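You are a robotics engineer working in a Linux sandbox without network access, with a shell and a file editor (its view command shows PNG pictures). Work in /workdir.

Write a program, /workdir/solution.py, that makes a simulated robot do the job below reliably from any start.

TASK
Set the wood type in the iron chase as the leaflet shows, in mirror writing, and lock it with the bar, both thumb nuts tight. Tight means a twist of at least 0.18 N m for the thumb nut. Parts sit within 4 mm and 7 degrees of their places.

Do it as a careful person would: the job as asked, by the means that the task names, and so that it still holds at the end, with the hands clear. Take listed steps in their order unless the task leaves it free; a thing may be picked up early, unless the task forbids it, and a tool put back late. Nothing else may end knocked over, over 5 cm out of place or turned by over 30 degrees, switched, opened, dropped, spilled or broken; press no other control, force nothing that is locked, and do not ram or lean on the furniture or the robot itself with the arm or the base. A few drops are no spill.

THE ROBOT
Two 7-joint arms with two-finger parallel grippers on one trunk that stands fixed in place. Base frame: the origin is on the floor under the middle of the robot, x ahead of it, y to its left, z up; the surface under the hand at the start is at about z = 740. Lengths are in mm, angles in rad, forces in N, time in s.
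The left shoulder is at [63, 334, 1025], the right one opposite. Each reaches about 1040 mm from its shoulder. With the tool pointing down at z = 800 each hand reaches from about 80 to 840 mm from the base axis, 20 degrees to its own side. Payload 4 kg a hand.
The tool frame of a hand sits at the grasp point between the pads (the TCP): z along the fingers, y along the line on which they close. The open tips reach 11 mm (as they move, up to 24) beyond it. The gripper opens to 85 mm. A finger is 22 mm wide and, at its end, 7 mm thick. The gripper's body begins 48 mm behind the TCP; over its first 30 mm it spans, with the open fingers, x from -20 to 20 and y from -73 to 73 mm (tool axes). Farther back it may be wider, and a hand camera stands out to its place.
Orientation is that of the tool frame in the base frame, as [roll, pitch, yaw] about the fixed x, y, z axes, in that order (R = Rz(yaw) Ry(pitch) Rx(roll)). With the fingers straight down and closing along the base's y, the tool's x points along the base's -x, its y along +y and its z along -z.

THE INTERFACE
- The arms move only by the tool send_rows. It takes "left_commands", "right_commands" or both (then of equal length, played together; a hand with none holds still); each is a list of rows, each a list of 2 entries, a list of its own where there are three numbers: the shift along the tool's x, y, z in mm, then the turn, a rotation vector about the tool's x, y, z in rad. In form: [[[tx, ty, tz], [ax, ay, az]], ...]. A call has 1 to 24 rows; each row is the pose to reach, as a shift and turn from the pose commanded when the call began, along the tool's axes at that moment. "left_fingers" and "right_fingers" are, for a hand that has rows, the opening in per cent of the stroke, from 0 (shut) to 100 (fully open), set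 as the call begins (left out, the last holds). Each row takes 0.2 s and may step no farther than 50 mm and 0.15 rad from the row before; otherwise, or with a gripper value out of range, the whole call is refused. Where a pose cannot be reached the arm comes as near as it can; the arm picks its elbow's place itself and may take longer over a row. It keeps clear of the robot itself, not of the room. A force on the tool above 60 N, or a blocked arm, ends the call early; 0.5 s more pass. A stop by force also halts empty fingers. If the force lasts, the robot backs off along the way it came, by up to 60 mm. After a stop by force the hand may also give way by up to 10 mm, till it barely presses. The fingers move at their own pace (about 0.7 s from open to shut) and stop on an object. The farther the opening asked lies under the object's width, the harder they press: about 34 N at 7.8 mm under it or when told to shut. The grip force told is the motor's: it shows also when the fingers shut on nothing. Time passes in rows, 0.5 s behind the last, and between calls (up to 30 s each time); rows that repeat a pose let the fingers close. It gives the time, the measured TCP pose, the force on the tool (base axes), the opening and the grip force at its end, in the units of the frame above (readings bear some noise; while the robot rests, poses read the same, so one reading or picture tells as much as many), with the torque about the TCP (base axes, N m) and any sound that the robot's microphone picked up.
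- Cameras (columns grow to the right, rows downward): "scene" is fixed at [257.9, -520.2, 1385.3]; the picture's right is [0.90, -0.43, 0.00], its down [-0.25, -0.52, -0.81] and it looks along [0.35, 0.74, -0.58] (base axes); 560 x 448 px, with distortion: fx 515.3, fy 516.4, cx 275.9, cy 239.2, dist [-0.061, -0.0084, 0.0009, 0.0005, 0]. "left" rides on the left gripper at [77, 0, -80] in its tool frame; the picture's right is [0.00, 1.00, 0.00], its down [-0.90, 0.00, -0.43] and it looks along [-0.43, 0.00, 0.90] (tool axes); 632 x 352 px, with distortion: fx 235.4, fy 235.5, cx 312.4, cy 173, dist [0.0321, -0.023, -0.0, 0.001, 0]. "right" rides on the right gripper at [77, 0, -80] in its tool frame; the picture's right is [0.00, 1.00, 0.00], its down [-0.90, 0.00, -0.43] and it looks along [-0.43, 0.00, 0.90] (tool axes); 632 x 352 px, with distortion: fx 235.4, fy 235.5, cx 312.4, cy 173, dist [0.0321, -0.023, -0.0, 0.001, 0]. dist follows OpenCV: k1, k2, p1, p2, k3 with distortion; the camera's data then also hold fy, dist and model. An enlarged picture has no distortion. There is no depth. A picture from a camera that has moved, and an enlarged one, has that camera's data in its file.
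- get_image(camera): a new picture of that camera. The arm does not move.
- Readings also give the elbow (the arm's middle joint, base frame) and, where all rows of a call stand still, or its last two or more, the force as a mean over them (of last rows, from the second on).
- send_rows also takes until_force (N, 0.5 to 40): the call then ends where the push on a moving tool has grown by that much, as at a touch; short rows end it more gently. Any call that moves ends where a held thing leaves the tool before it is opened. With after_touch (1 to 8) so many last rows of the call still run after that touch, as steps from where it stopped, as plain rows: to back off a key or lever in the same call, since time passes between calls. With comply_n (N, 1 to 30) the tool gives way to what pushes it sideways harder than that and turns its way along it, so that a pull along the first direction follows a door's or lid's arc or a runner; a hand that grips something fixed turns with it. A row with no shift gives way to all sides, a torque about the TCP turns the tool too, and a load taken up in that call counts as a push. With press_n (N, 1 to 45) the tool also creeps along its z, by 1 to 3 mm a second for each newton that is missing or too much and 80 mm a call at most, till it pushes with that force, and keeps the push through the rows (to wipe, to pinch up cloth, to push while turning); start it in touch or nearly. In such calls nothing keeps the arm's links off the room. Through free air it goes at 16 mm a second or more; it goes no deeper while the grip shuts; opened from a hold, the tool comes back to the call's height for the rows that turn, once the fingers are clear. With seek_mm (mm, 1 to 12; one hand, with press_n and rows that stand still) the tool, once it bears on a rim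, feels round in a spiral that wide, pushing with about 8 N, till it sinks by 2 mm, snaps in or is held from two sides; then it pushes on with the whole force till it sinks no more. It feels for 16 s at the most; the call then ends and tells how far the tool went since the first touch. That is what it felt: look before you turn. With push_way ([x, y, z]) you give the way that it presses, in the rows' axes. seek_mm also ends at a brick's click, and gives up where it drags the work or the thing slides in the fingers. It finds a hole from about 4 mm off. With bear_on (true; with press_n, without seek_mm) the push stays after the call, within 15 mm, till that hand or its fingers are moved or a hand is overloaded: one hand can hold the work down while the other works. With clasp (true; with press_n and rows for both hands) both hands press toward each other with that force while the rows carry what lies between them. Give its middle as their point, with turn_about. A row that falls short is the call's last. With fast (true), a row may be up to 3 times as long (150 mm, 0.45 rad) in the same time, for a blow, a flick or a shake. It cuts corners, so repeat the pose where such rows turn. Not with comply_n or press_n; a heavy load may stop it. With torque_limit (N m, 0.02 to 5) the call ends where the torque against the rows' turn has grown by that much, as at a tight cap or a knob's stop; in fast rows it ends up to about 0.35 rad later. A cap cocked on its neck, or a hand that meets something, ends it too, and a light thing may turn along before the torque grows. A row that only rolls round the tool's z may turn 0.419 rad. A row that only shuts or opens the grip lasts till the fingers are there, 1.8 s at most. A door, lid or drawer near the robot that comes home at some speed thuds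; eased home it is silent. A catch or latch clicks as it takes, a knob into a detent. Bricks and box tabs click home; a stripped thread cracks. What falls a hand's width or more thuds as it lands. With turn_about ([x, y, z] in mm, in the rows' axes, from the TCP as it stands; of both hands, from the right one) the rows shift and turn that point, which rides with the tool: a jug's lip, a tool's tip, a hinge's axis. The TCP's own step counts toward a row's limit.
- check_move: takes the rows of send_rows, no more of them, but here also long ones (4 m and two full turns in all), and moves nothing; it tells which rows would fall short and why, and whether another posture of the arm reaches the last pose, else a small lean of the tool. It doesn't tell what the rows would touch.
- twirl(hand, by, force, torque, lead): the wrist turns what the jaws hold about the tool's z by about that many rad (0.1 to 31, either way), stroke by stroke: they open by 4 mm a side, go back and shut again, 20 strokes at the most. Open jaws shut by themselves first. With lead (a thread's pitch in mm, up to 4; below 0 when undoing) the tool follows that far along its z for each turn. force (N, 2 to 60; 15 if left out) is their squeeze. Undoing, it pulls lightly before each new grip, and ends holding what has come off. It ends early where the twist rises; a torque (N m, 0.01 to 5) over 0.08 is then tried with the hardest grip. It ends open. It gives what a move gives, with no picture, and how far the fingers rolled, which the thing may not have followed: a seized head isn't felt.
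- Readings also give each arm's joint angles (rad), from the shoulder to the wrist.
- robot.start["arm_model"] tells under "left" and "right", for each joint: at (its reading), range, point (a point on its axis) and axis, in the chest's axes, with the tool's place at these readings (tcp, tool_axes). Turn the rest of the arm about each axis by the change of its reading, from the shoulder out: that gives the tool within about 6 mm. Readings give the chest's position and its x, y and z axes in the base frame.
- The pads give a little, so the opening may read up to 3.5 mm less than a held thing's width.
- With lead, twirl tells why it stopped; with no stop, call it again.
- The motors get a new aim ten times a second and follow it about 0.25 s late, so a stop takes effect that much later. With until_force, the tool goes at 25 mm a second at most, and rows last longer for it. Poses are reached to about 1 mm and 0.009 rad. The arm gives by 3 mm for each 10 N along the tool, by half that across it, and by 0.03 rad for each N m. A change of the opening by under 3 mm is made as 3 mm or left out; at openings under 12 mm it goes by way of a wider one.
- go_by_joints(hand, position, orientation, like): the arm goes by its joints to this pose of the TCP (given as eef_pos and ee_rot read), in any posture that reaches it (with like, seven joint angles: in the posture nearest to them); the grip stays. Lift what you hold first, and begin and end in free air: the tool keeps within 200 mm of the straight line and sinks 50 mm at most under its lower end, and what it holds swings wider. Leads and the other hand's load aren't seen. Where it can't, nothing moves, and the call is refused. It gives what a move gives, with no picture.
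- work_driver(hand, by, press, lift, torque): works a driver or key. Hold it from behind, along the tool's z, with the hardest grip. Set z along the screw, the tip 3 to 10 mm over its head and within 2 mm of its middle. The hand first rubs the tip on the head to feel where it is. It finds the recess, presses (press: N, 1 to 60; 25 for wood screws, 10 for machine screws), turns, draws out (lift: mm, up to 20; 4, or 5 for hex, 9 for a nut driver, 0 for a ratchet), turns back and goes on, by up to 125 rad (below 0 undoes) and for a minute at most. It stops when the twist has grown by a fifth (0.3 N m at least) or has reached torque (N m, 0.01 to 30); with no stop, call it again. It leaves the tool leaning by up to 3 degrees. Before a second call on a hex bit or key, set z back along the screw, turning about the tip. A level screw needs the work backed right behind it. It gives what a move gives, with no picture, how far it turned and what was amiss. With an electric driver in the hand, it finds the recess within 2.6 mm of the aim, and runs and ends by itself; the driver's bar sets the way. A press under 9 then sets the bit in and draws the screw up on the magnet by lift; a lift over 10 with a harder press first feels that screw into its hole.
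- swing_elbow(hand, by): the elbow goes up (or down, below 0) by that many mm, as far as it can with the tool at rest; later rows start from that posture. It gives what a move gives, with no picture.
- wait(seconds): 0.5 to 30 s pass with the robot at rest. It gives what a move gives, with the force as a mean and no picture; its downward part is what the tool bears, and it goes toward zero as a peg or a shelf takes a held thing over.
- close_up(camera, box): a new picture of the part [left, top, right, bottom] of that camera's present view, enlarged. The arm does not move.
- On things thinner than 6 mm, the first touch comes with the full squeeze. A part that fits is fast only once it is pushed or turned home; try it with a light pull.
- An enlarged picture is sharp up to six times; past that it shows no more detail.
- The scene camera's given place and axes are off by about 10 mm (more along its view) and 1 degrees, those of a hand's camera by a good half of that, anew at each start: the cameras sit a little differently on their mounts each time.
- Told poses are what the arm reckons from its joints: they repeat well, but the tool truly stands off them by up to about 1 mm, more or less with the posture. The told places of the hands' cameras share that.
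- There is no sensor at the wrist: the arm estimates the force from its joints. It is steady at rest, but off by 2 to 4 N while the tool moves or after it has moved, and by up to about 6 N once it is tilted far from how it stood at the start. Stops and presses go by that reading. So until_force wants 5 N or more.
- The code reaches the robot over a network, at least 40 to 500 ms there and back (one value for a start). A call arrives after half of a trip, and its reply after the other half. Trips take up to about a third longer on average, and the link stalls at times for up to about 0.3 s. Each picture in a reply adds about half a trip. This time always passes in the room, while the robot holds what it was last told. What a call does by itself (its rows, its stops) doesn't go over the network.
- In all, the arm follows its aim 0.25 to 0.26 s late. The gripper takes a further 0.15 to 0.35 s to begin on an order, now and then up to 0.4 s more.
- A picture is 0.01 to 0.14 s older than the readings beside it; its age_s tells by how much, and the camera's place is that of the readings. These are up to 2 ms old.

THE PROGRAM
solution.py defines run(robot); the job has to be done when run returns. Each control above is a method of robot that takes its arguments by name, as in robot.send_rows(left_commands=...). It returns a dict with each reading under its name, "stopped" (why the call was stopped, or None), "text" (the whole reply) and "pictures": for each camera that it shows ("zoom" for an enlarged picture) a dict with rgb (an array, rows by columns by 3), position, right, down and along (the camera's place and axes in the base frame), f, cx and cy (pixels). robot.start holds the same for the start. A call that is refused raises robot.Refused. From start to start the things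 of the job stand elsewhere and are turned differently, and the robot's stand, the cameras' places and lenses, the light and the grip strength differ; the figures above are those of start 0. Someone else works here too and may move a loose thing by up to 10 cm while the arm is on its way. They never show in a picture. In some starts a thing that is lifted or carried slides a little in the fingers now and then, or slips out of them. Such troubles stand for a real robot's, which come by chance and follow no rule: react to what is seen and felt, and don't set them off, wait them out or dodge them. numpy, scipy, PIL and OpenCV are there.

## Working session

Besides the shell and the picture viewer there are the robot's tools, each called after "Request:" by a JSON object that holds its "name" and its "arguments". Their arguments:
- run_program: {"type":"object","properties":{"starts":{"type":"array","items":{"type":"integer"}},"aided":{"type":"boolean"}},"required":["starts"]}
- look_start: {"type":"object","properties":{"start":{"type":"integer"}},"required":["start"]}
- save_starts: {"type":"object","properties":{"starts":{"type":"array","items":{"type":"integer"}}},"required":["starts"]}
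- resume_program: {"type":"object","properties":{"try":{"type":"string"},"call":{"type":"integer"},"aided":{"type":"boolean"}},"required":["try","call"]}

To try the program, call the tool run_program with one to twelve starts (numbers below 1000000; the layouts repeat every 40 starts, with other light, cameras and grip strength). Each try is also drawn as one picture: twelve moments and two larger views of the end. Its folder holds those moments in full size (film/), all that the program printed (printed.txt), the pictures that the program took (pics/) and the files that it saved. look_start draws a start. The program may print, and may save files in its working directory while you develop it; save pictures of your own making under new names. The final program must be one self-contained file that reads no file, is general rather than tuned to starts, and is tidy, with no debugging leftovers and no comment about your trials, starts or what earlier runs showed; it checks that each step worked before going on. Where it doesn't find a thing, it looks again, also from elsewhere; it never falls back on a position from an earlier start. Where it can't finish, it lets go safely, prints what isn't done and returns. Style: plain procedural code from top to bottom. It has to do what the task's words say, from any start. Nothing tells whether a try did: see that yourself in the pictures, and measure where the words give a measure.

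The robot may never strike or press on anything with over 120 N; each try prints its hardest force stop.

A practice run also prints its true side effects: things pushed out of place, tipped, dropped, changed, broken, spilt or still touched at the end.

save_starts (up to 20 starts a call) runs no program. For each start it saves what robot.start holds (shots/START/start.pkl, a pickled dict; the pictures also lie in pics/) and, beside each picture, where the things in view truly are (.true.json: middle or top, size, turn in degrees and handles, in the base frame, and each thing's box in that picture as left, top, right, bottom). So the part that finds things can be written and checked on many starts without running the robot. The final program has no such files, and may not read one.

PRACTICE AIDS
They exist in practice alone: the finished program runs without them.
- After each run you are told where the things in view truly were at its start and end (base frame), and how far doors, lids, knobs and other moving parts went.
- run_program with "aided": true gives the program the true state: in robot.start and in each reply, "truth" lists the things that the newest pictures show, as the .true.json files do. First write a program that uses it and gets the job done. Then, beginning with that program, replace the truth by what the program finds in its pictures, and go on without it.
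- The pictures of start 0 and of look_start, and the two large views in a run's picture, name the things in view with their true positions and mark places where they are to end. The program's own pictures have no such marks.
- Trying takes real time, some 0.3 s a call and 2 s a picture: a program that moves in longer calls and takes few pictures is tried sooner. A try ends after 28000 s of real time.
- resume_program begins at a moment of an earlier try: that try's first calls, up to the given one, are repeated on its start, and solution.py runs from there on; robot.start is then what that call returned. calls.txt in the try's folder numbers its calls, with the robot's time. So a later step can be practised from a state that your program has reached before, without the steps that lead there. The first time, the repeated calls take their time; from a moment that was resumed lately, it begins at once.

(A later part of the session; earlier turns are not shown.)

```bash
cd /workdir; cat dev/p7.py dev/p8.py
```

```text
# ---------------------------------------------------------------- recognising the parts

def tilted(angles):
    """Turns that tip the z axis by each of these angles, in directions all round."""
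    return [turn(direction(way) * angle * DEG) for angle in angles
            for way in np.linspace(0, 2 * np.pi, int(max(1, 20 * np.sin(angle * DEG))), endpoint=False)]


def yawed(attitudes, span, step):
    return [turn(Z * yaw * DEG) @ attitude for attitude in attitudes for yaw in np.arange(0, span, step)]


QUARTER = np.pi / 2
FACE_UP = [np.eye(4), turn(X * QUARTER), turn(-X * QUARTER), turn(Y * QUARTER), turn(-Y * QUARTER), turn(X * np.pi)]
CUBE_TURNS = [turn(Z * QUARTER * k) for k in range(4)]
ATTITUDES = {"block": [tilt @ flat for tilt in tilted([0, 18, 33])
                       for flat in yawed(FACE_UP[:1], 180, 10) + yawed(FACE_UP[1:2], 90, 10)],
             "nut": tilted([0, 15, 32, 50, 68, 90, 110, 160, 180])}


def glyph_pattern(name):
    """A block's face as it is drawn by flatten, two pixels to the mm; the raised part is dark."""
    canvas = np.full((52 * 4, 44 * 4), 255, np.uint8)
    cv2.fillPoly(canvas, [np.int32((np.array(outline) + (11, 13)) * 8) for outline in GLYPHS[name]], 0)
    return cv2.GaussianBlur(cv2.resize(canvas, (44, 52), interpolation=cv2.INTER_AREA).astype(np.float32), (0, 0), 0.8)


PATTERNS = {name: glyph_pattern(name)[2:-2, 2:-2] for name in GLYPHS}


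def resting(name, attitude, point, height):
    """The pose of a part that stands on a surface of this height."""
    return shift([point[0], point[1], height - apply(attitude, corners(SOLIDS[name]))[:, 2].min()]) @ attitude


def floor_heights(cell, point, reach):
    """The heights of the surfaces within reach of a point."""
    heights = set()
    for x, y in product(np.linspace(-reach, reach, 5), repeat=2):
        board, chase = [abs(apply(inverse(pose), point + [x, y, 0])) for pose in (cell.board, cell.chase)]
        in_slot = chase[0] < SLOT_LENGTH / 2 and abs(chase[1] - SLOT_Y) < SLOT_WIDTH / 2
        heights.add(cell.chase[2, 3] - SLOT_DEPTH * in_slot if max(chase[:2]) < CHASE[0] / 2
                    else TABLE + BOARD[2] * all(board[:2] < BOARD[:2] / 2))
    return sorted(heights)


def edge_maps(view, point, half):
    """How strongly the view shows an edge near each mm round a point, for eight ways across the edge."""
    flat = np.log(flatten(view, shift(point), (half, half), 1) + 25)
    slope_x, slope_y = [np.nan_to_num(cv2.Sobel(flat, -1, i, 1 - i) / 4) for i in (1, 0)]
    strengths = np.array([np.linalg.norm(slope_x * np.cos(a) + slope_y * np.sin(a), axis=2)
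                          for a in np.arange(8) * np.pi / 8], np.float32)
    strengths = np.clip(strengths - np.roll(strengths, 4, axis=0), 0, None)
    return np.array([cv2.GaussianBlur(layer / (layer + 0.15), (0, 0), 0.8) for layer in strengths])


def search(name, views, point, poses, window):
    """Slide each pose over the edges in the views. Gives the best few at their best places."""
    half = window + int(np.linalg.norm(corners(SOLIDS[name]), axis=1).max() * 1.3) + 15
    windows = [sliding_window_view(edge_maps(view, point, half), (2 * window + 1,) * 2, axis=(1, 2)) for view in views]
    results = []
    for pose in poses:
        total, count = 0, 0
        for view, cut in zip(views, windows):
            edges, eye = visible_edges(name, view, inverse(view.camera) @ pose)[0], view.camera[:3, 3]
            rays = apply(pose, [edges[:, :3], edges[:, :3] + edges[:, 3:6]]) - eye
            start, end = (eye - point + rays * (point[2] - eye[2]) / rays[..., 2:])[..., :2]
            ways = np.round(heading((end - start).T) / np.pi * 8 + 4).astype(int) % 8
            x, y = np.clip(np.round(start).astype(int) + half - window, 0, 2 * (half - window)).T
            total, count = total + cut[ways, y, x].sum(axis=0), count + len(x)
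        _, score, _, place = cv2.minMaxLoc(total / count)
        results.append((score, shift(np.r_[np.array(place) - window, 0]) @ pose))
    return [pose for _, pose in sorted(results, key=lambda result: -result[0])[:5]]


def best_fit(name, views, poses):
    fits = [fit_pose(name, views, pose, [6, 6, 3, 8, 8, 8], [3, 2.2, 1.5, 1.2]) for pose in poses]
    return Record(name=name, **dict(zip(("pose", "match"), max(fits, key=lambda fit: fit[1]))))


def facing(view, pose):
    """How squarely the view looks at the top of a pose."""
    return unit(view.camera[:3, 3] - pose[:3, 3]) @ pose[:3, 2]


def read_face(views, pose):
    """The glyph that the top of a block in this pose is most like: (likeness, name, its offset on the face)."""
    view = max(views, key=lambda view: facing(view, pose))
    face = flatten(view, pose @ shift(Z * (BLOCK_HEIGHT / 2 + RELIEF * 0.7)), (12.25, 14.25), 0.5)
    if facing(view, pose) < 0.45 or not np.isfinite(face).all():
        return 0.0, "block", np.zeros(3)
    shade = np.log(face[..., :2] + 15).sum(axis=2)
    red, green = face[24:34, 20:30, :2].mean(axis=(0, 1))
    readings = []
    for name in set(GLYPHS) - {"green leaf" if red > 1.2 * green else "red leaf"}:
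        _, likeness, _, corner = cv2.minMaxLoc(cv2.matchTemplate(shade, PATTERNS[name], cv2.TM_CCOEFF_NORMED))
        readings.append((likeness * min(1, shade.std() / 0.2), name, np.r_[np.array(corner) / 2 - 2.5, 0]))
    return max(readings, key=lambda reading: reading[0])


def read_block(views, block):
    """Look for a glyph on every face of a block. Gives the named block, or None."""
    poses = [block.pose @ face @ quarter for face in FACE_UP for quarter in CUBE_TURNS]
    readings = sorted(((read_face(views, pose), pose) for pose in poses), key=lambda reading: -reading[0][0])
    named = [best_fit(name, views, [pose @ shift(offset)]) for (likeness, name, offset), pose in readings[:3]
             if likeness > 0.5]
    for part in named:
        likeness, name, _ = read_face(views, part.pose)
        part.likeness = likeness * (name == part.name)
    return max((part for part in named if part.likeness > 0.7), key=lambda part: part.likeness, default=None)


def oddness(cell, views):
    """A map of how much each spot differs from the bare table, board or chase."""
    grid = np.dstack(np.meshgrid(*[np.arange(-half, half + 1, MAP_SCALE) for half in MAP_HALF], [0])) + MAP_MIDDLE
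    board, chase = [abs(apply(inverse(pose), grid))[..., :2] for pose in (cell.board, cell.chase)]
    on_table = (gaps(grid[:, :, None] + Z * (TABLE + 4), cell.fixtures[1:]) > 5.5) & (grid[..., 0] > NEAREST)
    on_table &= apply(inverse(cell.board), grid)[..., 1] > -BOARD[1] / 2 - np.where(board[..., 0] < BOARD[0] / 2, 0, 110)
    on_board = (board < BOARD[:2] / 2 - 5).all(axis=2) & (chase.max(axis=2) > CHASE[0] / 2 + 9)
    on_chase = chase.max(axis=2) < CHASE[0] / 2 - 9
    depth, width, slant = LEAFLET_SIZE
    leaflet = apply(cell.leaflet @ turn(Y * LEAFLET_LEAN), list(product([0], (-width, 8), (0, slant))))
    layers = []
    for view in views:
        image, = map_layers([without(view, [leaflet])], TABLE + 10)
        seen, tint = np.isfinite(image).all(axis=2), blueness(image)
        layer = np.full(seen.shape, np.nan)
        if (seen & on_table).any():
            nearest = distance_transform_edt(~(seen & on_table), return_indices=True)[1]
            wood = np.uint8(np.log1p(image[tuple(nearest)] / 25) * 100)
            contrast = np.linalg.norm(np.float32(wood) - cv2.medianBlur(wood, 33), axis=2) / 100
            layer[seen & on_table] = contrast[seen & on_table] - 0.05
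        for surface in (seen & on_board, seen & on_chase):
            if surface.any():
                layer[surface] = 1.3 * (np.median(tint[surface]) - tint[surface]) - 0.05
        layers.append(np.clip(layer, 0, 0.35))
    return blend(layers)


def smoothed(odd, kernel):
    """Weighted means over a map with holes."""
    weight = cv2.filter2D(np.float32(np.isfinite(odd)), -1, kernel, borderType=cv2.BORDER_CONSTANT)
    return cv2.filter2D(np.nan_to_num(odd), -1, kernel, borderType=cv2.BORDER_CONSTANT) / np.maximum(weight, 0.7 * kernel.sum())


def erase(odd, points, margin):
    outline = cv2.convexHull(np.int32(np.round((points[:, :2] - MAP_CORNER) / MAP_SCALE)))
    cv2.fillConvexPoly(odd, outline, 0)
    cv2.polylines(odd, [outline], True, 0, int(2 * margin / MAP_SCALE))


def oddest(odd, length, yaws):
    """The place and way where a stripe of this length lies on the oddest ground: (how odd, pose)."""
    reach = int(length / 2 / MAP_SCALE) + 9
    grid = np.dstack(np.meshgrid(*[np.arange(-reach, reach + 1) * MAP_SCALE] * 2))
    options = []
    for yaw in yaws:
        x, y = abs(grid @ turn(Z * yaw)[:2, :2]).transpose(2, 0, 1)
        kernel = np.exp(-(np.maximum(x - length / 2, 0) ** 2 + y ** 2) / (2 * 7.5 ** 2))
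        _, score, _, pixel = cv2.minMaxLoc(smoothed(odd, np.float32(kernel)))
        options.append((score, flat_pose(map_point(pixel, TABLE + 15), yaw)))
    return max(options, key=lambda option: option[0])


def identify(cell, views, point):
    """The block or nut that close views show near a point, or None."""
    bare = [without(view, shapes(cell.parts)) for view in views]
    heights = floor_heights(cell, point, 30)
    block, nut = [best_fit(name, views, search(name, bare, point, [resting(name, attitude, point, height)
                  for attitude in ATTITUDES[name] for height in heights], 22)) for name in ("block", "nut")]
    named = read_block(views, block)
    part = named if named and named.match > nut.match else max(block, nut, key=lambda fit: fit.match)
    return part if part.match > 0.43 else None


def name_block(cell, views, block):
    """Look at the sides of a block that shows no glyph. If none is seen, its z is set to the likeliest face."""
    sides = [block.pose @ face for face in FACE_UP if abs((block.pose @ face)[2, 2]) < 0.7]
    for side in sides:
        views = views + look(cell, "left", side[:3, 3], unit(side[:3, 2] * [1, 1, 0]) * 160 + Z * 160, 3.6)
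        named = read_block(views, block)
        if named:
            return named
    hidden = min(sides, key=lambda side: max(facing(view, side) for view in views))
    if max(facing(view, hidden) for view in views) > 0.5:
        hidden = min((block.pose @ face for face in FACE_UP), key=lambda face: face[2, 2])
    long_axis = block.pose[:3, 1]
    block.pose = max((hidden @ quarter for quarter in CUBE_TURNS), key=lambda pose: pose[:3, 1] @ long_axis)
    return block


def close_views(cell, point, zoom, distance=200):
    toward = heading(SHOULDER["left"] - point)
    ways = [direction(toward - 70 * DEG) * 0.6 + Z * 0.88, Z, direction(toward + 70 * DEG) * 0.6 + Z * 0.88]
    return [view for way in ways for view in look(cell, "left", point, way * distance, zoom)]


def note(cell, part):
    """Add a part to those known, in place of an older sighting. Tells whether it is news."""
    if any(np.linalg.norm(known.pose[:3, 3] - part.pose[:3, 3]) < 9 and known.name == part.name for known in cell.parts):
        return False
    if part.name not in ("nut", "block"):
        cell.parts = [known for known in cell.parts if known.name != part.name]
    if part.name == "nut":       # round as it is, its y axis is taken level
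        axis = part.pose[:3, 2]
        part.pose = flat_pose(part.pose[:3, 3], heading(axis)) @ turn(Y * np.arctan2(np.hypot(*axis[:2]), axis[2]))
    part.in_place = False
    cell.parts.append(part)
    return True


def on_stud(cell, pose):
    return is_set(cell, "bar") and np.linalg.norm((apply(cell.chase, STUDS) - pose[:3, 3])[:, :2], axis=1).min() < 7


def inspect(cell, point):
    """Look closely for a loose block or nut near a point and note it."""
    point = np.r_[point[:2], floor_heights(cell, point, 15)[-1] + 10]
    views = close_views(cell, point, 3)
    part = identify(cell, views, point) if len(views) > 1 else None
    if part is None or on_stud(cell, part.pose):
        return False
    return note(cell, name_block(cell, views, part) if part.name == "block" else part)


def inspect_bar(cell, pose):
    """Look closely for the bar near a pose and note it."""
    point, along = np.r_[pose[:2, 3], TABLE + 18], heading(pose[:3, 0])
    views = close_views(cell, point, 1.8, 250)
    attitudes = [turn(Z * (along + yaw * DEG)) @ turn(Y * pitch * DEG) @ turn(X * roll * DEG) for yaw, pitch, roll
                 in product(range(-9, 10, 3), range(-12, 13, 4), (0, 25, -25, 65, -65, 90, -90, 115, -115, 180))]
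    poses = [resting("bar", attitude, point, height) for height in floor_heights(cell, point, 80) for attitude in attitudes]
    bar = best_fit("bar", views, search("bar", views, point, poses, 25)) if len(views) > 1 else None
    LOG("inspect_bar", bar and bar.match)
    return bar is not None and bar.match > 0.33 and note(cell, bar)


def count(cell, names):
    return sum(part.name in names for part in cell.parts)


def survey(cell, views):
    """Inspect what stands out in the overview and is not yet known, until all parts are."""
    odd = oddness(cell, views)
    for _ in range(4):
        for shape in shapes(cell.parts):
            erase(odd, shape, 9)
        score, stripe = oddest(odd, 150, np.arange(0, 180, 3) * DEG)
        if count(cell, ["bar"]) or score < 0.12 or inspect_bar(cell, stripe):
            break
        erase(odd, corners([(stripe, PLATE)]), 5)
    odd = oddness(cell, views)
    for _ in range(30):
        for shape in shapes(cell.parts):
            erase(odd, shape, 9)
        score, spot = oddest(odd, 0, [0])
        if score < 0.11 or (count(cell, ["block", *GLYPHS]) >= len(GLYPHS) and count(cell, ["nut"]) >= len(STUDS)):
            return
        if not inspect(cell, spot[:3, 3]):
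            erase(odd, corners([(spot, (12, 12, 12))]), 9)


# ---------------------------------------------------------------- choosing how to hold and where to put down

PLAY = 4.0                       # between an open finger and the part
LEAST_GAP = 1.5
STEEPEST = 55 * DEG
STROKE_TURN = 70 * DEG           # a nut must take this much turning before it is let go
SQUARELY = [np.eye(4)]
ASKEW = [shift(Z * 20) @ turn(axis * 10 * DEG) @ shift(-Z * 20) for axis in (X, -X, Z, -Z)]
# How a nut and the bar may be put down. The odd angles are steps on the way back from upside down.
LIES = {"nut": [turn(Y * angle * DEG) for angle in (0, 90, 105, 180)],
        "bar": [turn(X * angle * DEG) for angle in (0, 90, -90, 112.5, -112.5, 180)]}


def grasps_round(axis, middle, size, depths, offsets, cost=0):
    """Grasps on a box that close along an axis, from all round it: (tool in the part's frame, width, cost).

    The middle of the tips lies at a depth beyond the box's middle, and at an offset across the pads.
    """
    square, width, ways = np.eye(4), float(axis @ size), []
    square[:3, :3] = np.c_[np.roll(axis, -1), axis, np.roll(axis, 1)]
    face = np.array(list(product(np.linspace(-0.47, 0.47, 16), [0], np.linspace(-0.47, 0.47, 16))))
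    face = apply(square, face) * size + middle
    for angle, depth, offset in product(np.arange(0, 360, 10) * DEG, depths, offsets):
        tips = shift(middle) @ square @ turn(Y * angle) @ shift([offset, 0, depth])
        x, _, z = apply(inverse(tips), face).T
        touched = np.mean((abs(x) < 11) & (z < 0)) * np.prod(size) / width
        if touched > 55:
            ways += [(tips @ shift(-Z * finger_tip(width)) @ side, width, cost + 170 / touched + 0.03 * abs(offset))
                     for side in CUBE_TURNS[::2]]
    return ways


@lru_cache(maxsize=None)
def grasps(name):
    """All ways to hold a part, without those in which a finger would meet the part itself."""
    if name == "nut":
        middle, head = Z * (NUT_HEIGHT - HEAD_HEIGHT) / 2, np.array([14, 2 * NUT_RADIUS, HEAD_HEIGHT])
        ways = (grasps_round(Y, middle, head, (1, 3, 5), (0,)) + grasps_round(Y, middle, head, (2,), (-9, 9), 2)
                + grasps_round(Z, 0 * Z, np.array([12, 12, NUT_HEIGHT]), (1, 3, 5), (0,), 2))
    elif name == "bar":
        handle, sideways = Z * (PLATE[2] + HANDLE[2]) / 2, (-10, -8, -6, 0, 6, 8, 10)
        tongues = TONGUE + X * 2 * SLOT_Y
        ways = (grasps_round(Y, handle, HANDLE, (0, 2, 4), (0,))
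                + grasps_round(X, handle, HANDLE, (-4, -2, 0, 2, 4), sideways)
                + grasps_round(X, -Z * (PLATE[2] + TONGUE[2]) / 2, tongues, (0, 3), (-11, -9, 9, 11), 2)
                + [way for x in (-53, 53) for way in grasps_round(Z, X * x, np.r_[22, PLATE[1:]], (0, 3), (0,), 3)])
    else:
        size = np.array(SOLIDS[name][0][1])
        ways = [way for axis in (X, Y, Z)
                for way in grasps_round(axis, 0 * Z, size, (-6, -3.5, -1.5, 1.5), (-7, -3.5, 0, 3.5, 7))]
    tools, widths, costs = map(np.array, zip(*ways))
    free = hand_gaps(tools, widths + 2 * PLAY, 0, SOLIDS[name]) > LEAST_GAP
    return Record(tools=tools[free], widths=widths[free], costs=costs[free])


def hand_gaps(tools, widths, play, boxes):
    """How much room the gripper has at each of these poses."""
    room = np.zeros(len(tools))
    for width in set(widths):
        these = tools[widths == width]
        points = gripper_points(width, play) @ these[:, :3, :3].transpose(0, 2, 1) + these[:, None, :3, 3]
        room[widths == width] = gaps(points, boxes)
    return room


def about(pose, angle):
    """The turn about the upright line through a pose, clockwise from above."""
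    return shift(pose[:3, 3]) @ turn(-Z * angle) @ shift(-pose[:3, 3])


def close_to(poses, pose):
    turned_alike = (poses[:, :3, :3] * pose[:3, :3]).sum(axis=(1, 2)) > 1 + 2 * np.cos(16 * DEG)
    return turned_alike & (np.linalg.norm(poses[:, :3, 3] - pose[:3, 3], axis=1) < 12)


def grasp_costs(cell, part, pose, stroke=0.0, skew=np.eye(4)):
    """What it costs each hand to hold a part in this pose by each grasp, and to turn it by a stroke."""
    ways = grasps(part.name)
    boxes = [box for box in obstacles(cell, part) if gaps(pose[None, :3, 3], [box]) < 99]
    tools = pose @ ways.tools @ skew
    tilts = np.arccos(np.clip(-tools[:, 2, 2], -1, 1))
    usable = np.flatnonzero(tilts < STEEPEST)
    room = hand_gaps(tools[usable], ways.widths[usable], PLAY, boxes + cell.fixtures[2:5])
    costs = np.full((len(cell.hands), len(tools)), np.inf)
    own = ways.costs + (tilts / (30 * DEG)) ** 2 + sum(0.7 * close_to(tools, tool) for tool in cell.tried)
    for index, gap in zip(usable[room > LEAST_GAP], room[room > LEAST_GAP]):
        base = own[index] + 0.3 * max(0, 4.5 - gap) + 0.05 * max(0, 10 - gap)
        costs[:, index] = [base + max(strain(hand, about(pose, angle) @ tools[index]) for angle in {0, stroke / 2, stroke})
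                           + (hand != "left") for hand in cell.hands]
    return costs


def alike(name, pose):
    """The poses in which a part looks the same."""
    return [pose @ spin for spin in yawed([np.eye(4)], 360, {"nut": 15, "bar": 180, "H": 180, "N": 180, "O": 180}.get(name, 360))]


def free_spots(cell, part):
    """Level, uncluttered places in front of the robot, the best first."""
    radius, boxes, spots = np.linalg.norm(corners(SOLIDS[part.name]), axis=1).max(), obstacles(cell, part)[2:], []
    for x, y in product(range(380, 601, 15), range(-120, 361, 15)):
        heights = floor_heights(cell, np.array([x, y, 0]), min(radius + 12, 50))
        point = np.array([x, y, heights[0]])
        room = min(gaps(point[None] + Z * 8, boxes), radius + 55) - radius
        if len(heights) == 1 and heights[0] < TABLE + BOARD[2] + 1 and room > 0:
            spots.append((room - 0.05 * np.hypot(x - 480, y - 70), point))
    chosen = []
    for _, point in sorted(spots, key=lambda spot: -spot[0]):
        if all(np.linalg.norm(point - other) > 70 for other in chosen):
            chosen.append(point)
    return chosen[:3]


def rests(cell, part, spot):
    """The poses in which a part can be put down on a spot, with nothing else under it."""
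    faces = LIES.get(part.name, FACE_UP[:5])
    poses = [resting(part.name, attitude, spot, spot[2]) for attitude in yawed(faces, 360, 45)]
    points = np.vstack([apply(middle, lattice(-np.array(size) / 2, np.array(size) / 2, 10))
                        for middle, size in SOLIDS[part.name]])
    boxes = obstacles(cell, part)[1 if spot[2] == TABLE else 2:]
    return [pose for pose in poses if gaps(apply(pose, points) * [1, 1, 0] + Z * (spot[2] + 4), boxes) > 5]


def plan(cell, part, goal, skews=SQUARELY):
    """The first of the cheapest chain of moves that brings a part to its goal, or None.

    With no goal the part is to end upright on a free spot. A move has one hand and one grasp.
    """
    sources = list(product(alike(part.name, part.pose), skews))
    leaving = np.array([grasp_costs(cell, part, pose, skew=skew) for pose, skew in sources])
    if np.isinf(leaving).all():
        return None
    direct, ending = None, None
    if goal is not None:
        goals = alike(part.name, goal)
        ending = np.array([grasp_costs(cell, part, pose, STROKE_TURN * (part.name == "nut")) for pose in goals])
        if part.name == "bar":   # only in a nearly upright hand do its holes find the studs
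            ending[..., -grasps("bar").tools[:, 2, 2] < np.cos(25 * DEG)] = np.inf
        direct = cheapest(part, sources, leaving, goals, ending, True)
    if direct and direct.cost < 9:
        return direct
    for spot in free_spots(cell, part):
        stops = rests(cell, part, spot)
        if not stops:
            continue
        holding = np.array([grasp_costs(cell, part, pose) for pose in stops])
        if goal is None:
            onward = np.array([0 if pose[2, 2] > 0.9 else np.inf for pose in stops])
        else:
            onward = (holding + ending.min(axis=0)).min(axis=(1, 2)) + 2
        for _ in range(3):
            onward = np.minimum(onward, (holding + (holding + onward[:, None, None]).min(axis=0)).min(axis=(1, 2)) + 2)
        onward = onward + sum(2 * close_to(np.array(stops), stop) for stop in cell.tried)
        staged = cheapest(part, sources, leaving, stops, holding + onward[:, None, None], False)
        if staged:
            return direct if direct and direct.cost < staged.cost else staged
    return direct


def cheapest(part, sources, leaving, targets, arriving, final):
    """The cheapest single move from one of the sources to one of the targets, or None."""
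    total = leaving.min(axis=0) + arriving.min(axis=0)
    hand, index = np.unravel_index(total.argmin(), total.shape)
    if total[hand, index] == np.inf:
        return None
    (source, skew), ways = sources[leaving[:, hand, index].argmin()], grasps(part.name)
    return Record(name=part.name, hand=list(SHOULDER)[hand], grasp=ways.tools[index], width=ways.widths[index],
                  source=source, skew=skew, target=targets[arriving[:, hand, index].argmin()], final=final,
                  cost=total[hand, index])
```

```bash
cd /workdir; sed -n 1,260p dev/p9.py
```

```text
# ---------------------------------------------------------------- picking up and putting down

TOUCH = 8                        # N


def forget(cell, part):
    cell.parts = [known for known in cell.parts if known is not part]


def still_there(views, part):
    return fit_pose(part.name, views, part.pose, [1.5, 1.5, 1, 0, 0, 1], [3, 2])[1] > 0.3


def find(cell, name):
    """The loose part of this name, or else a block that has yet to show its glyph. Looks again if there is none."""
    for offset in LOOKOUT_SHIFTS + [None]:
        for wanted in [name] + ["block"] * (name in GLYPHS):
            loose = [part for part in cell.parts if part.name == wanted and not part.in_place]
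            if loose:
                return loose[-1]
        if offset is not None:
            views = overview(cell, offset)
            cell.parts = [part for part in cell.parts if part.in_place or still_there(views, part)]
            survey(cell, views)
    raise Unfinished(f"a part cannot be found: {name}")


def holds(cell, job):
    return max(1.2, job.width - 4.5) < opening(cell, job.hand) < job.width + 4.5


def back_off(cell, hand):
    """Draw the open fingers out along their length."""
    move(cell, hand, cell.aim[hand] @ shift(-Z * 25), 12)


def let_go(cell, job):
    set_fingers(cell, job.hand, job.width + 2 * PLAY)
    back_off(cell, job.hand)


def grip(cell, part, job):
    """Look at a part once more and close the fingers on it. Tells whether it is between them."""
    hand, tool = job.hand, job.source @ job.grasp @ job.skew
    use_hand(cell, hand)
    stopped = travel(cell, hand, shift(Z * 15) @ tool @ shift(-Z * 25), **fingers(hand, job.width + 2 * PLAY))
    forget(cell, part)
    view = take_view(cell, hand, part.pose[:3, 3], 1.2 if part.name == "bar" else 2.5)
    pose, match = fit_pose(part.name, [view], job.source, [3, 3, 0.5, 0.5, 0.5, 2], [3, 2.2, 1.5, 1.2])
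    LOG("pick", part.name, hand, pose[:3, 3] - job.source[:3, 3], match=match, view=(view, part.name, pose))
    if stopped or match < 0.3:
        return False
    job.source, tool = pose, pose @ job.grasp @ job.skew
    move(cell, hand, tool @ shift(-Z * 25), 15)
    if move(cell, hand, tool, 3, until_force=TOUCH):
        LOG("pick touched", cell.reading[hand + "_wrist_force"], tool_pose(cell, hand)[:3, 3] - tool[:3, 3])
        back_off(cell, hand)
        return False
    set_fingers(cell, hand, 0)
    if not holds(cell, job):
        LOG("pick missed", opening(cell, hand))
        let_go(cell, job)
        return False
    return True


def pick(cell, part, job):
    """Grip a part and lift it. Tells whether it is in the hand."""
    if not grip(cell, part, job):
        return False
    if move_by(cell, job.hand, Z * 10, 2.5, until_force=2 * TOUCH):
        let_go(cell, job)
        return False
    move_by(cell, job.hand, Z * 30, 10)
    return holds(cell, job)


def carry(cell, job, pose):
    """Bring the held part to a pose. Tells whether it got there in the hand."""
    load = corners(solids(job.name, inverse(job.grasp)))
    for _ in range(2):
        stopped = travel(cell, job.hand, pose @ job.grasp, load)
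        if not stopped or not holds(cell, job):
            return holds(cell, job)
    return False


def touch_down(cell, hand):
    """Lower what is held just where it is."""
    move_by(cell, hand, Z * (TABLE - cell.aim[hand][2, 3]), 4, until_force=TOUCH)


def see_grip(cell, job):
    """Measure how the part sits in the fingers and correct the grasp. Gives the view, or None."""
    point = (tool_pose(cell, job.hand) @ inverse(job.grasp))[:3, 3]
    view = take_view(cell, job.hand, point, 1.2 if job.name == "bar" else 1.7)

    def fit(x, z, pitch):
        start = view.tool @ shift([x, 0, 20 + z]) @ turn(Y * pitch * DEG) @ shift(-Z * 20) @ inverse(job.grasp)
        return fit_pose(job.name, [view], start, [4, 0.6, 1.5, 0.6, 6, 0.6], [3, 2, 1.4, 1], view.tool)

    pose, match = fit(0, 0, 0)
    if match < 0.6:
        slipped = max((fit(*slip) for slip in product((-5, 0, 5), (-4, 0, 4, 8), (-14, 0, 14))), key=lambda one: one[1])
        if slipped[1] > match + 0.15:
            pose, match = slipped
    LOG("grip", job.name, apply(inverse(view.tool), pose[:3, 3]) - inverse(job.grasp)[:3, 3], rotation_vector(inverse(view.tool) @ pose @ job.grasp) / DEG, match=match, view=(view, job.name, pose))
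    if match < 0.3:
        return None
    job.grasp = inverse(pose) @ view.tool
    return without(view, [corners(solids(job.name, pose))])


def see_chase(cell, view):
    """Correct the chase's pose from a close view. Tells whether it is there."""
    view = without(view, shapes([part for part in cell.parts if part.name != "bar"]))
    view = without(view, [corners([solid]) for part in cell.parts if part.name == "bar"
                          for solid in solids("bar", part.pose)])
    chase, match = fit_pose("chase", [view], cell.chase, [2, 2, 0, 0, 0, 0.5], [3.5, 2.2, 1.4, 1])
    pushed = fit_pose("chase", [view], cell.chase, [8, 8, 0, 0, 0, 3], [10, 6, 3.5, 2.2, 1.4, 1])
    if pushed[1] > match + 0.15:
        chase, match = pushed
    LOG("chase", apply(inverse(cell.chase), chase[:3, 3]), wrap(heading(chase[:3, 0]) - heading(cell.chase[:3, 0])) / DEG, match=match, view=(view, "chase", chase))
    if match > 0.3:
        furnish(cell, cell.board, cell.leaflet, chase)
    return match > 0.3


def put_down(cell, job, pose):
    """Put the held part on a free spot and see how it lies."""
    hand, stopped = job.hand, OUT_OF_REACH
    if carry(cell, job, shift(Z * 35) @ pose):
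        see_grip(cell, job)
        stopped = (move(cell, hand, shift(Z * 8) @ pose @ job.grasp, 5, until_force=TOUCH)
                   or move(cell, hand, pose @ job.grasp, 1.5, until_force=TOUCH - 2))
    if stopped == OUT_OF_REACH and holds(cell, job):
        touch_down(cell, hand)
        pose = cell.aim[hand] @ inverse(job.grasp)
    let_go(cell, job)
    if job.name == "bar":
        inspect_bar(cell, pose)
    else:
        inspect(cell, pose[:3, 3])


def put_aside(cell, job):
    """Put the held part back where it came from, or on a free spot if that was on the chase."""
    pose = job.source
    if pose[2, 3] > cell.chase[2, 3]:
        spots = free_spots(cell, Record(name=job.name))
        if spots:
            pose = resting(job.name, turn(Z * heading(job.target[:3, 0])), spots[0], spots[0][2])
    put_down(cell, job, pose)


# ---------------------------------------------------------------- setting parts on the chase

def lower(cell, job, pose):
    """Lower the held part to a pose till it meets something. Tells how far above the pose it stays."""
    tool = pose @ job.grasp
    move(cell, job.hand, shift(Z * (cell.aim[job.hand][2, 3] - tool[2, 3] - 2)) @ tool, 3)
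    stopped = move(cell, job.hand, tool, 1.5, until_force=TOUCH)
    LOG("lower", tool_pose(cell, job.hand)[:3, 3] - tool[:3, 3], cell.reading[job.hand + "_wrist_force"], stopped)
    return tool_pose(cell, job.hand)[2, 3] - tool[2, 3]


def beside(cell, pose, offset):
    """A pose shifted along the chase's axes."""
    return shift(cell.chase[:3, :3] @ offset) @ pose


def seat_block(cell, job, goal):
    """Lower a block into its slot, short of its neighbour, and slide it home."""
    for across in (0, 0.7, -0.7, 1.4, -1.4):
        if lower(cell, job, beside(cell, goal, [-3.5, across, 0.6])) < 4:
            stopped = move_by(cell, job.hand, cell.chase[:3, 0] * 5.5, 0.8, until_force=TOUCH - 1)
            LOG("slide", apply(inverse(goal), (tool_pose(cell, job.hand) @ inverse(job.grasp))[:3, 3]), cell.reading[job.hand + "_wrist_force"], stopped)
            return holds(cell, job)
        move_by(cell, job.hand, Z * 6, 3)
        if not holds(cell, job):
            break
    return False


def seat_bar(cell, job, goal):
    """Lower the bar over the studs and into the slots."""
    for x, y in ((0, 0), (-1, 0), (1, 0), (0, 1.2), (0, -1.2)):
        if lower(cell, job, beside(cell, goal, [x, y, -1])) < 5.5:
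            return holds(cell, job)
        move(cell, job.hand, shift(Z * 15) @ goal @ job.grasp, 3)
        if not holds(cell, job):
            break
    return False


def seat_nut(cell, job, goal):
    """Set a nut on its stud and turn it till a light pull shows that the thread has taken."""
    hand = job.hand
    for x, y in ((0, 0), (1.2, 0), (-1.2, 0), (0, 1.2), (0, -1.2)):
        lower(cell, job, beside(cell, goal, [x, y, -2.5]))
        tool = tool_pose(cell, hand)
        screw(cell, hand, tool @ inverse(job.grasp), shift(-Z) @ tool, 90 * DEG)
        pressed = tool_pose(cell, hand)
        move_by(cell, hand, Z * (pressed[2, 3] - cell.aim[hand][2, 3] + 4), 1, until_force=TOUCH)
        risen = tool_pose(cell, hand)[2, 3] - pressed[2, 3]
        LOG("start", risen, opening(cell, hand), cell.reading[hand + "_wrist_force"])
        if not holds(cell, job):
            break
        if risen < 1.8:
            move(cell, hand, pressed, 2)
            return True
        move(cell, hand, shift(Z * 8) @ goal @ job.grasp)
    return False


def sits_right(view, name, goal):
    """Whether a view shows a part of this name in its place."""
    goal = max(alike(name, goal), key=lambda pose: pose[0, 0])
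    pose, match = fit_pose(name, [view], goal, [3, 3, 2, 3, 3, 3], [3, 2, 1.4, 1])
    error = inverse(goal) @ pose
    LOG("sits", name, error[:3, 3], rotation_vector(error) / DEG, match=match, view=(view, name, pose))
    if match < 0.3 or np.linalg.norm(error[:3, 3]) > 3 or np.linalg.norm(rotation_vector(error)) > 5 * DEG:
        return False
    return name not in GLYPHS or read_face([view], pose)[1] == name


def install(cell, job, place):
    """Put the held part in its place on the chase and check it. Tells whether it sits there."""
    name, hand, target = job.name, job.hand, inverse(cell.chase) @ job.target
    if not carry(cell, job, shift(Z * {"nut": 14, "bar": 26}.get(name, 28)) @ job.target):
        if holds(cell, job):
            put_aside(cell, job)
        return False
    view = see_grip(cell, job)
    if view is None or not see_chase(cell, view):
        put_aside(cell, job)
        if view is not None:
            learn_bench(cell)
        return False
    seated = {"nut": seat_nut, "bar": seat_bar}.get(name, seat_block)(cell, job, cell.chase @ target)
    if not seated and holds(cell, job) and not move_by(cell, hand, Z * 30, 2, until_force=TOUCH):
        put_aside(cell, job)
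        return False
    let_go(cell, job)
    goal = cell.chase @ place
    move_by(cell, hand, Z * 20, 10, **fingers(hand, 60))
    views = [take_view(cell, hand, goal[:3, 3], 1.2 if name == "bar" else 2)]
    if not sits_right(views[0], name, goal):
        if name == "nut":
            return see_nut(cell, place) is not None
        views = close_views(cell, goal[:3, 3], 1.5 if name == "bar" else 3)
        if not any(sits_right(view, name, goal) for view in views):
            return False
    cell.parts.append(Record(name=name, pose=goal, in_place=True))
    return True


def clear_round(cell, part, pose, reach):
```

```bash
cd /workdir; sed -n 260,520p dev/p9.py; cat dev/log.py dev/x_cfg.py dev/x_drop.py dev/rep.sh
```

```text
def clear_round(cell, part, pose, reach):
    """Move another loose part from within reach of a part in this pose to a free spot. Tells whether it tried."""
    boxes = solids(part.name, pose)
    others = [(gaps(corners(solids(other.name, other.pose)), boxes), other) for other in cell.parts
              if other is not part and not other.in_place]
    for gap, other in sorted(others, key=lambda entry: entry[0]):
        job = gap < reach and (plan(cell, other, None) or plan(cell, other, None, ASKEW))
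        if job:
            LOG("clear", other.name, gap)
            if pick(cell, other, job):
                put_down(cell, job, job.target)
            return True
    return False


def set_part(cell, name, place):
    """Bring a part to its place in the chase's frame, by way of free spots where one move won't do it."""
    cell.tried = []
    for _ in range(16):
        part = find(cell, name)
        goal = cell.chase @ place if part.name == name else None
        if goal is not None and clear_round(cell, part, goal, 6):
            continue
        job = plan(cell, part, goal) or plan(cell, part, goal, ASKEW)
        LOG("plan", name, part.name, part.pose[:3, 3], job and (job.hand, job.final, round(float(job.cost), 1), float(job.width), round(np.arccos(-(job.target @ job.grasp)[2, 2]) / DEG)))
        if job is None:
            if not clear_round(cell, part, part.pose, 45):
                forget(cell, part)
        elif not pick(cell, part, job):
            cell.tried.append(job.source @ job.grasp)
        elif not job.final:
            cell.tried.append(job.target)
            put_down(cell, job, job.target)
        elif install(cell, job, place):
            return
        else:
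            cell.tried.append(job.target @ job.grasp)
    raise Unfinished(f"a part would not go to its place: {name}")


# ---------------------------------------------------------------- the thumb nuts

THREAD_PITCH = 1.0
TIGHT, TWIST_LIMIT = 0.21, 0.5   # N m; the task asks for 0.18
FULL_STROKE = 150 * DEG


def room_to_turn(cell, hand, nut, tool, most):
    """How much of a clockwise turn about a nut the tool has room for, with the fingers open."""
    points, boxes, room = gripper_points(2 * NUT_RADIUS, PLAY), obstacles(cell), 0.0
    for angle in np.linspace(0, most, 16)[1:]:
        pose = about(nut, angle) @ tool
        if strain(hand, pose) == np.inf or gaps(apply(pose, points), boxes) < 0.5:
            break
        room = angle
    return room


def circle_nut(cell, hand, nut, tool, most, lead=0.0, **options):
    """Turn the tool from a pose about a nut's axis. Gives the pose on that path where it ended, and the angle."""
    def turned(angle):
        return shift(-Z * lead * angle / (2 * np.pi)) @ about(nut, angle) @ tool

    room = room_to_turn(cell, hand, nut, tool, most)
    follow(cell, hand, [turned(angle) for angle in np.linspace(0, room, int(abs(room) / 0.13) + 2)[1:]], **options)
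    angle = -rotation_vector(cell.aim[hand] @ inverse(tool))[2]
    return turned(angle), angle


def screw(cell, hand, nut, tool, most):
    return circle_nut(cell, hand, nut, tool, most, THREAD_PITCH, torque_limit=TWIST_LIMIT)


def bears_twist(cell, hand, nut, tool):
    """Try a nut with the wrist alone, which measures the twist well. The pads may slip, so three holds are tried."""
    for angle in (0, 15, 30):
        move(cell, hand, about(nut, angle * DEG) @ tool)
        stopped = command(cell, "twirl", hand=hand, by=0.35, lead=THREAD_PITCH, torque=TIGHT)["stopped"]
        LOG("twirl", angle, stopped and stopped[:60], [l for l in cell.reading["text"].split("\n") if "rolled" in l])
        cell.aim[hand] = tool_pose(cell, hand)
        if stopped:
            break
    move(cell, hand, tool)
    return "torque asked" in str(stopped)


def turns_left(cell, nut):
    return (nut[2, 3] - NUT_HEIGHT / 2 - cell.chase[2, 3] - PLATE[2]) / THREAD_PITCH


def run_down(cell, job):
    """Turn a gripped nut down stroke by stroke and let it go. Tells whether it bore the twist twice running."""
    hand, nut, tool = job.hand, job.source, cell.aim[job.hand]
    left, firm = max(0, turns_left(cell, nut)), 0
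    while firm < 2 and left > -1.8:
        set_fingers(cell, hand, 0)
        if not holds(cell, job):
            break
        tool, angle = screw(cell, hand, nut, tool, 20 * DEG if firm else FULL_STROKE)
        LOG("stroke", angle / DEG, left, cell.reading[hand + "_wrist_force"], cell.reading[hand + "_eef_pos"], opening(cell, hand), cell.reading[hand + "_finger_force"], bool(cell.reading["stopped"]))
        left -= max(angle, 30 * DEG) / (2 * np.pi)
        may_be_down = left < 0.8 or cell.reading["stopped"]
        set_fingers(cell, hand, job.width + 2 * PLAY)
        tool, _ = circle_nut(cell, hand, nut, tool, -20 * DEG if firm else -FULL_STROKE)
        if may_be_down:
            firm = (firm + 1) * bears_twist(cell, hand, nut, tool)
    let_go(cell, job)
    return firm == 2


def see_nut(cell, place):
    """Look at a stud from three sides and note the nut on it. Gives the nut, or None."""
    top = cell.chase @ place
    cell.parts = [part for part in cell.parts if np.linalg.norm(part.pose[:3, 3] - top[:3, 3]) > 15]
    views = close_views(cell, top[:3, 3], 3)
    if len(views) < 2:
        return None
    nut = best_fit("nut", views, search("nut", views, top[:3, 3], [shift(-Z * depth) @ top for depth in range(7)], 10))
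    LOG("see_nut", nut.pose[:3, 3] - top[:3, 3], np.arccos(nut.pose[2, 2]) / DEG, match=nut.match)
    if nut.match < 0.45 or nut.pose[2, 2] < np.cos(10 * DEG) or not on_stud(cell, nut.pose):
        return None
    nut.pose, nut.in_place = shift(nut.pose[:3, 3]), True
    cell.parts.append(nut)
    return nut


def turning_job(cell, nut):
    """The hand and grasp that can turn a nut all the way down its stud, or None."""
    poses, down = alike("nut", nut.pose), shift(-Z * THREAD_PITCH * (turns_left(cell, nut.pose) + 1))
    costs = np.array([grasp_costs(cell, nut, pose) + grasp_costs(cell, nut, down @ pose, STROKE_TURN) for pose in poses])
    return cheapest(nut, list(product(poses, SQUARELY)), costs, poses, costs, True)


def tighten(cell, place):
    """Tighten the nut on a stud and see that it has come down on the bar."""
    twisted = False
    for _ in range(7):
        for view in look(cell, "left", cell.chase[:3, 3], Z * 200, 1.6):
            see_chase(cell, view)
        nut = see_nut(cell, place)
        if nut is None:
            learn_bench(cell)
            if see_nut(cell, place) is None:
                set_part(cell, "nut", place)
                twisted = False
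        elif twisted and turns_left(cell, nut.pose) < 1.8:
            return
        else:
            job = turning_job(cell, nut)
            LOG("turning", job and (job.hand, round(float(job.cost), 1), round(np.arccos(-(job.target @ job.grasp)[2, 2]) / DEG)))
            twisted = job and grip(cell, nut, job) and run_down(cell, job)
    raise Unfinished("a thumb nut would not tighten")


# ---------------------------------------------------------------- the job

BAR_PLACE = flat_pose([STUDS[0, 0], 0, PLATE[2] / 2], QUARTER)
NUT_PLACES = [shift(stud + Z * (NUT_HEIGHT / 2 - 1)) for stud in STUDS]      # on the tips of the studs


def block_place(name):
    """Where a block belongs: in its line, with no gap from the closed end on."""
    y, names = next((y, names) for y, names in LINES.items() if name in names)
    x = SLOT_LENGTH / 2 - sum(WIDTH[other] for other in names[:names.index(name)]) - WIDTH[name] / 2
    return shift([x, y, BLOCK_HEIGHT / 2 - SLOT_DEPTH])


def proofread(cell):
    """Look the set blocks over. Gives the names of those that no view shows in their places."""
    doubtful = list(GLYPHS)
    outward = heading(cell.chase[:3, 3] - SHOULDER["left"])
    for offset in [Z * 200] + [direction(outward + angle * DEG) * 70 + Z * 200 for angle in (180, 90, -90)]:
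        for view in look(cell, "left", cell.chase[:3, 3], offset, 1.6):
            see_chase(cell, view)
            doubtful = [name for name in doubtful if not sits_right(view, name, cell.chase @ block_place(name))]
        if not doubtful:
            break
    return doubtful


def set_type(cell):
    """Fill both lines. From a block that is not right on, its line is set anew."""
    for _ in range(3):
        for names in LINES.values():
            for name in names:
                if not is_set(cell, name):
                    set_part(cell, name, block_place(name))
        if not proofread(cell):
            return
        learn_bench(cell)
        wrong = proofread(cell)
        cell.parts = [part for part in cell.parts if part.name not in wrong]
        for names, part in product(LINES.values(), cell.parts):
            if part.name in names and set(names[:names.index(part.name)]) & set(wrong):
                part.in_place = False
    raise Unfinished("the type does not stay in its place")


def lock(cell):
    if not is_set(cell, "bar"):
        set_part(cell, "bar", BAR_PLACE)
    for place in NUT_PLACES:
        set_part(cell, "nut", place)
    for place in NUT_PLACES:
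        tighten(cell, place)
        cell.tight += 1
    wrong = proofread(cell)
    if wrong:
        raise Unfinished("after locking, these blocks do not look right: " + ", ".join(wrong))


def withdraw(cell):
    """Set down what is still in the hand and take the hand away."""
    hand = cell.hand
    if cell.reading[hand + "_finger_force"] > 5 and opening(cell, hand) > 1.2:
        touch_down(cell, hand)
        set_fingers(cell, hand, opening(cell, hand) + 2 * PLAY)
        back_off(cell, hand)
    park(cell, hand)


def new_cell(robot):
    """All that is known of the robot and the bench."""
    cell = Record(robot=robot, reading=robot.start, hand="right", hands=list(SHOULDER), parts=[], tight=0)
    cell.tried = []              # poses of the tool or the part that have not led to the goal
    cell.wall = SHOULDER["left"][1] + 150      # till the bench has been seen
    cell.aim = {hand: tool_pose(cell, hand) for hand in SHOULDER}
    cell.lens = {hand: robot.start["pictures"][hand] for hand in SHOULDER}
    cell.told_mount = {hand: inverse(cell.aim[hand]) @ camera_pose(cell.lens[hand]) for hand in SHOULDER}
    cell.mount = dict(cell.told_mount)
    cell.fixtures = [(shift([600, 0, TABLE - 50]), (2000, 2000, 200))]
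    return cell


def run(robot):
    cell = new_cell(robot)
    try:
        views = learn_bench(cell)
        if calibrate(cell, "right") is None:
            cell.hands.remove("right")
        survey(cell, views)
        LOG("survey", cell.hands, [(p.name, round(p.match, 2)) for p in cell.parts])
        set_type(cell)
        lock(cell)
        print("The type is set and locked, both thumb nuts tight.")
    except (Unfinished, robot.Refused) as trouble:
        missing = [name for name in [*WIDTH, "bar"] if not is_set(cell, name)]
        print(f"Not finished: {trouble}. Not set: {', '.join(missing) or 'none'}. Nuts tight: {cell.tight} of 2.")
    withdraw(cell)


import pickle, time as _time, os as _os
np.set_printoptions(precision=2, suppress=True, linewidth=200)
_N = [0]; _CELL = [None]; _LOGF = [None]; _CALLS = [0]
_command = command
def command(cell, control, **arguments):
    _CELL[0] = cell
    try:
        r = _command(cell, control, **arguments)
    except cell.robot.Refused as e:
        _CALLS[0] += 1
        LOG('EVENT refused', control, str(e)[:150]); raise
    _CALLS[0] += 1
    extra = [l for l in r['text'].split('\n') if 'sound' in l or 'thud' in l or 'heard' in l]
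    if OUT_OF_REACH in r['text']: LOG('EVENT', [l for l in r['text'].split('\n') if OUT_OF_REACH in l][0][60:])
    if control == 'go_by_joints' and np.linalg.norm(np.array(r[arguments['hand'] + '_eef_pos']) - arguments['position']) > 3: LOG('EVENT joints off', r['text'][:200])
    if r['stopped'] and not ('until_force' in arguments or 'torque_limit' in arguments or control == 'twirl') or extra or 'left the tool' in str(r['stopped']):
        LOG('EVENT', control, r['stopped'], extra)
    return r
_take_view = take_view
def take_view(cell, *a):
    _CALLS[0] += 1
    return _take_view(cell, *a)
def _pack(v):
    ok = np.isfinite(v.image).all(axis=2)
    return dict(vars(v), image=cv2.imencode('.png', np.dstack([np.clip(np.nan_to_num(v.image) + .5, 0, 255), ok * 255]).astype(np.uint8))[1])
def LOG(*a, match=None, view=None):
    if _LOGF[0] is None: _LOGF[0] = open('log.txt', 'w')
    tag = ''
    if view is not None:
        v, name, pose = view
        pickle.dump((_pack(v), name, pose), open('v%03d.pkl' % _N[0], 'wb'))
        tag = '#%d' % _N[0]; _N[0] += 1
    t = _CELL[0].reading['time'] if _CELL[0] else 0
    print('%.0f' % t, *[('%.2f' % x if isinstance(x, float) else x) for x in a], '' if match is None else 'm%.2f' % match, tag, file=_LOGF[0], flush=True)
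def _state(cell):
    return {k: v for k, v in vars(cell).items() if k not in ('robot', 'reading')}
_note = note
def note(cell, part):
    r = _note(cell, part)
    LOG('note', part and (part.name, part.pose[:3, 3].round(1), round(np.arccos(min(1, part.pose[2, 2])) / DEG), round(part.match, 2)), r)
    return r
_identify = identify
def identify(cell, views, point):
    r = _identify(cell, views, point)
    pickle.dump((_state(cell), [_pack(v) for v in views], point), open('id%04d.pkl' % _CALLS[0], 'wb'))
    if r is None or r.match < 0.55: LOG('identify', _CALLS[0], point, r and (r.name, r.match))
    return r
_survey = survey
def survey(cell, views):
    pickle.dump((_state(cell), [_pack(v) for v in views]), open('survey%04d.pkl' % _CALLS[0], 'wb'))
    LOG('surveying', _CALLS[0])
    return _survey(cell, views)
def _dumping(f):
    def g(cell, *a):
        pickle.dump(_state(cell), open('cell%04d.pkl' % _CALLS[0], 'wb'))
        LOG('==', f.__name__, a[0] if a and isinstance(a[0], str) else '', 'call', _CALLS[0])
        return f(cell, *a)
    return g
set_part, tighten, learn_bench = _dumping(set_part), _dumping(tighten), _dumping(learn_bench)
def resumed(robot, path):
    cell = Record(robot=robot, reading=robot.start, **pickle.load(open(path, 'rb')))
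    _CALLS[0] = int(path[-8:-4]); _CELL[0] = cell
    return cell
_command2 = command
_TRACE = open('trace.txt', 'w') if 'runs' in _os.getcwd() else None
def command(cell, control, **arguments):
    r = _command2(cell, control, **arguments)
    if _TRACE:
        h = cell.hand
        print(_CALLS[0], control, '%.1f' % r['time'], h, r[h + '_eef_pos'], r[h + '_ee_rot'], r[h + '_joint angles'], r[h + '_elbow'], r[h + '_wrist_force'], r[h + '_gripper_width'], file=_TRACE, flush=True)
    if control == 'swing_elbow' or r['left_elbow'][1] > cell.wall - 55: LOG('elbow', control, r['left_elbow'], r['left_joint angles'][2])
    return r

DROP_SEED = 0
DROP_MOST = dict(block=3, bar=1, nut=3)
DROP_CHANCE = dict(block=0.25, bar=1, nut=0.7)


_RNG = np.random.default_rng(int('0' + _os.getcwd().partition('start')[2]) + DROP_SEED)
_ARMED = [False]; _DROPS = {}
_follow = follow
def follow(cell, hand, poses, **options):
    if not _ARMED[0]:
        return _follow(cell, hand, poses, **options)
    _ARMED[0] = False
    k = int(_RNG.integers(0, max(1, len(poses) - 3)))
    stopped = _follow(cell, hand, poses[:k], **options)
    stopped = stopped or _follow(cell, hand, poses[k:k + 4], **fingers(hand, 85))
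    LOG('EVENT test drop at', cell.reading[hand + '_eef_pos'])
    return 'the held thing left the tool'
_carry = carry
def carry(cell, job, pose):
    kind = job.name if job.name in ('nut', 'bar') else 'block'
    if _DROPS.get(kind, 0) < DROP_MOST[kind] and _RNG.random() < DROP_CHANCE[kind] and job.final:
        _DROPS[kind] = _DROPS.get(kind, 0) + 1
        _ARMED[0] = True
    return _carry(cell, job, pose)
# usage: rep.sh RUN
for r in /workdir/runs/$1_start*; do echo "== $(basename $r): $(tail -1 $r/printed.txt | cut -c1-150) | t=$(tail -1 $r/log.txt | cut -d' ' -f1) plans=$(grep -c ' plan ' $r/log.txt) surveys=$(grep -c surveying $r/log.txt) swings=$(grep -c 'elbow swing' $r/log.txt) maxelbow=$(grep ' left ' $r/trace.txt | sed 's/.*\] \[\([^]]*\)\] \[[^]]*\] [0-9.]*$/\1/' | cut -d, -f2 | sort -n | tail -1)"; grep -E "EVENT|touched|missed|clear " $r/log.txt | cut -c1-130 | head -${2:-5}; done
```

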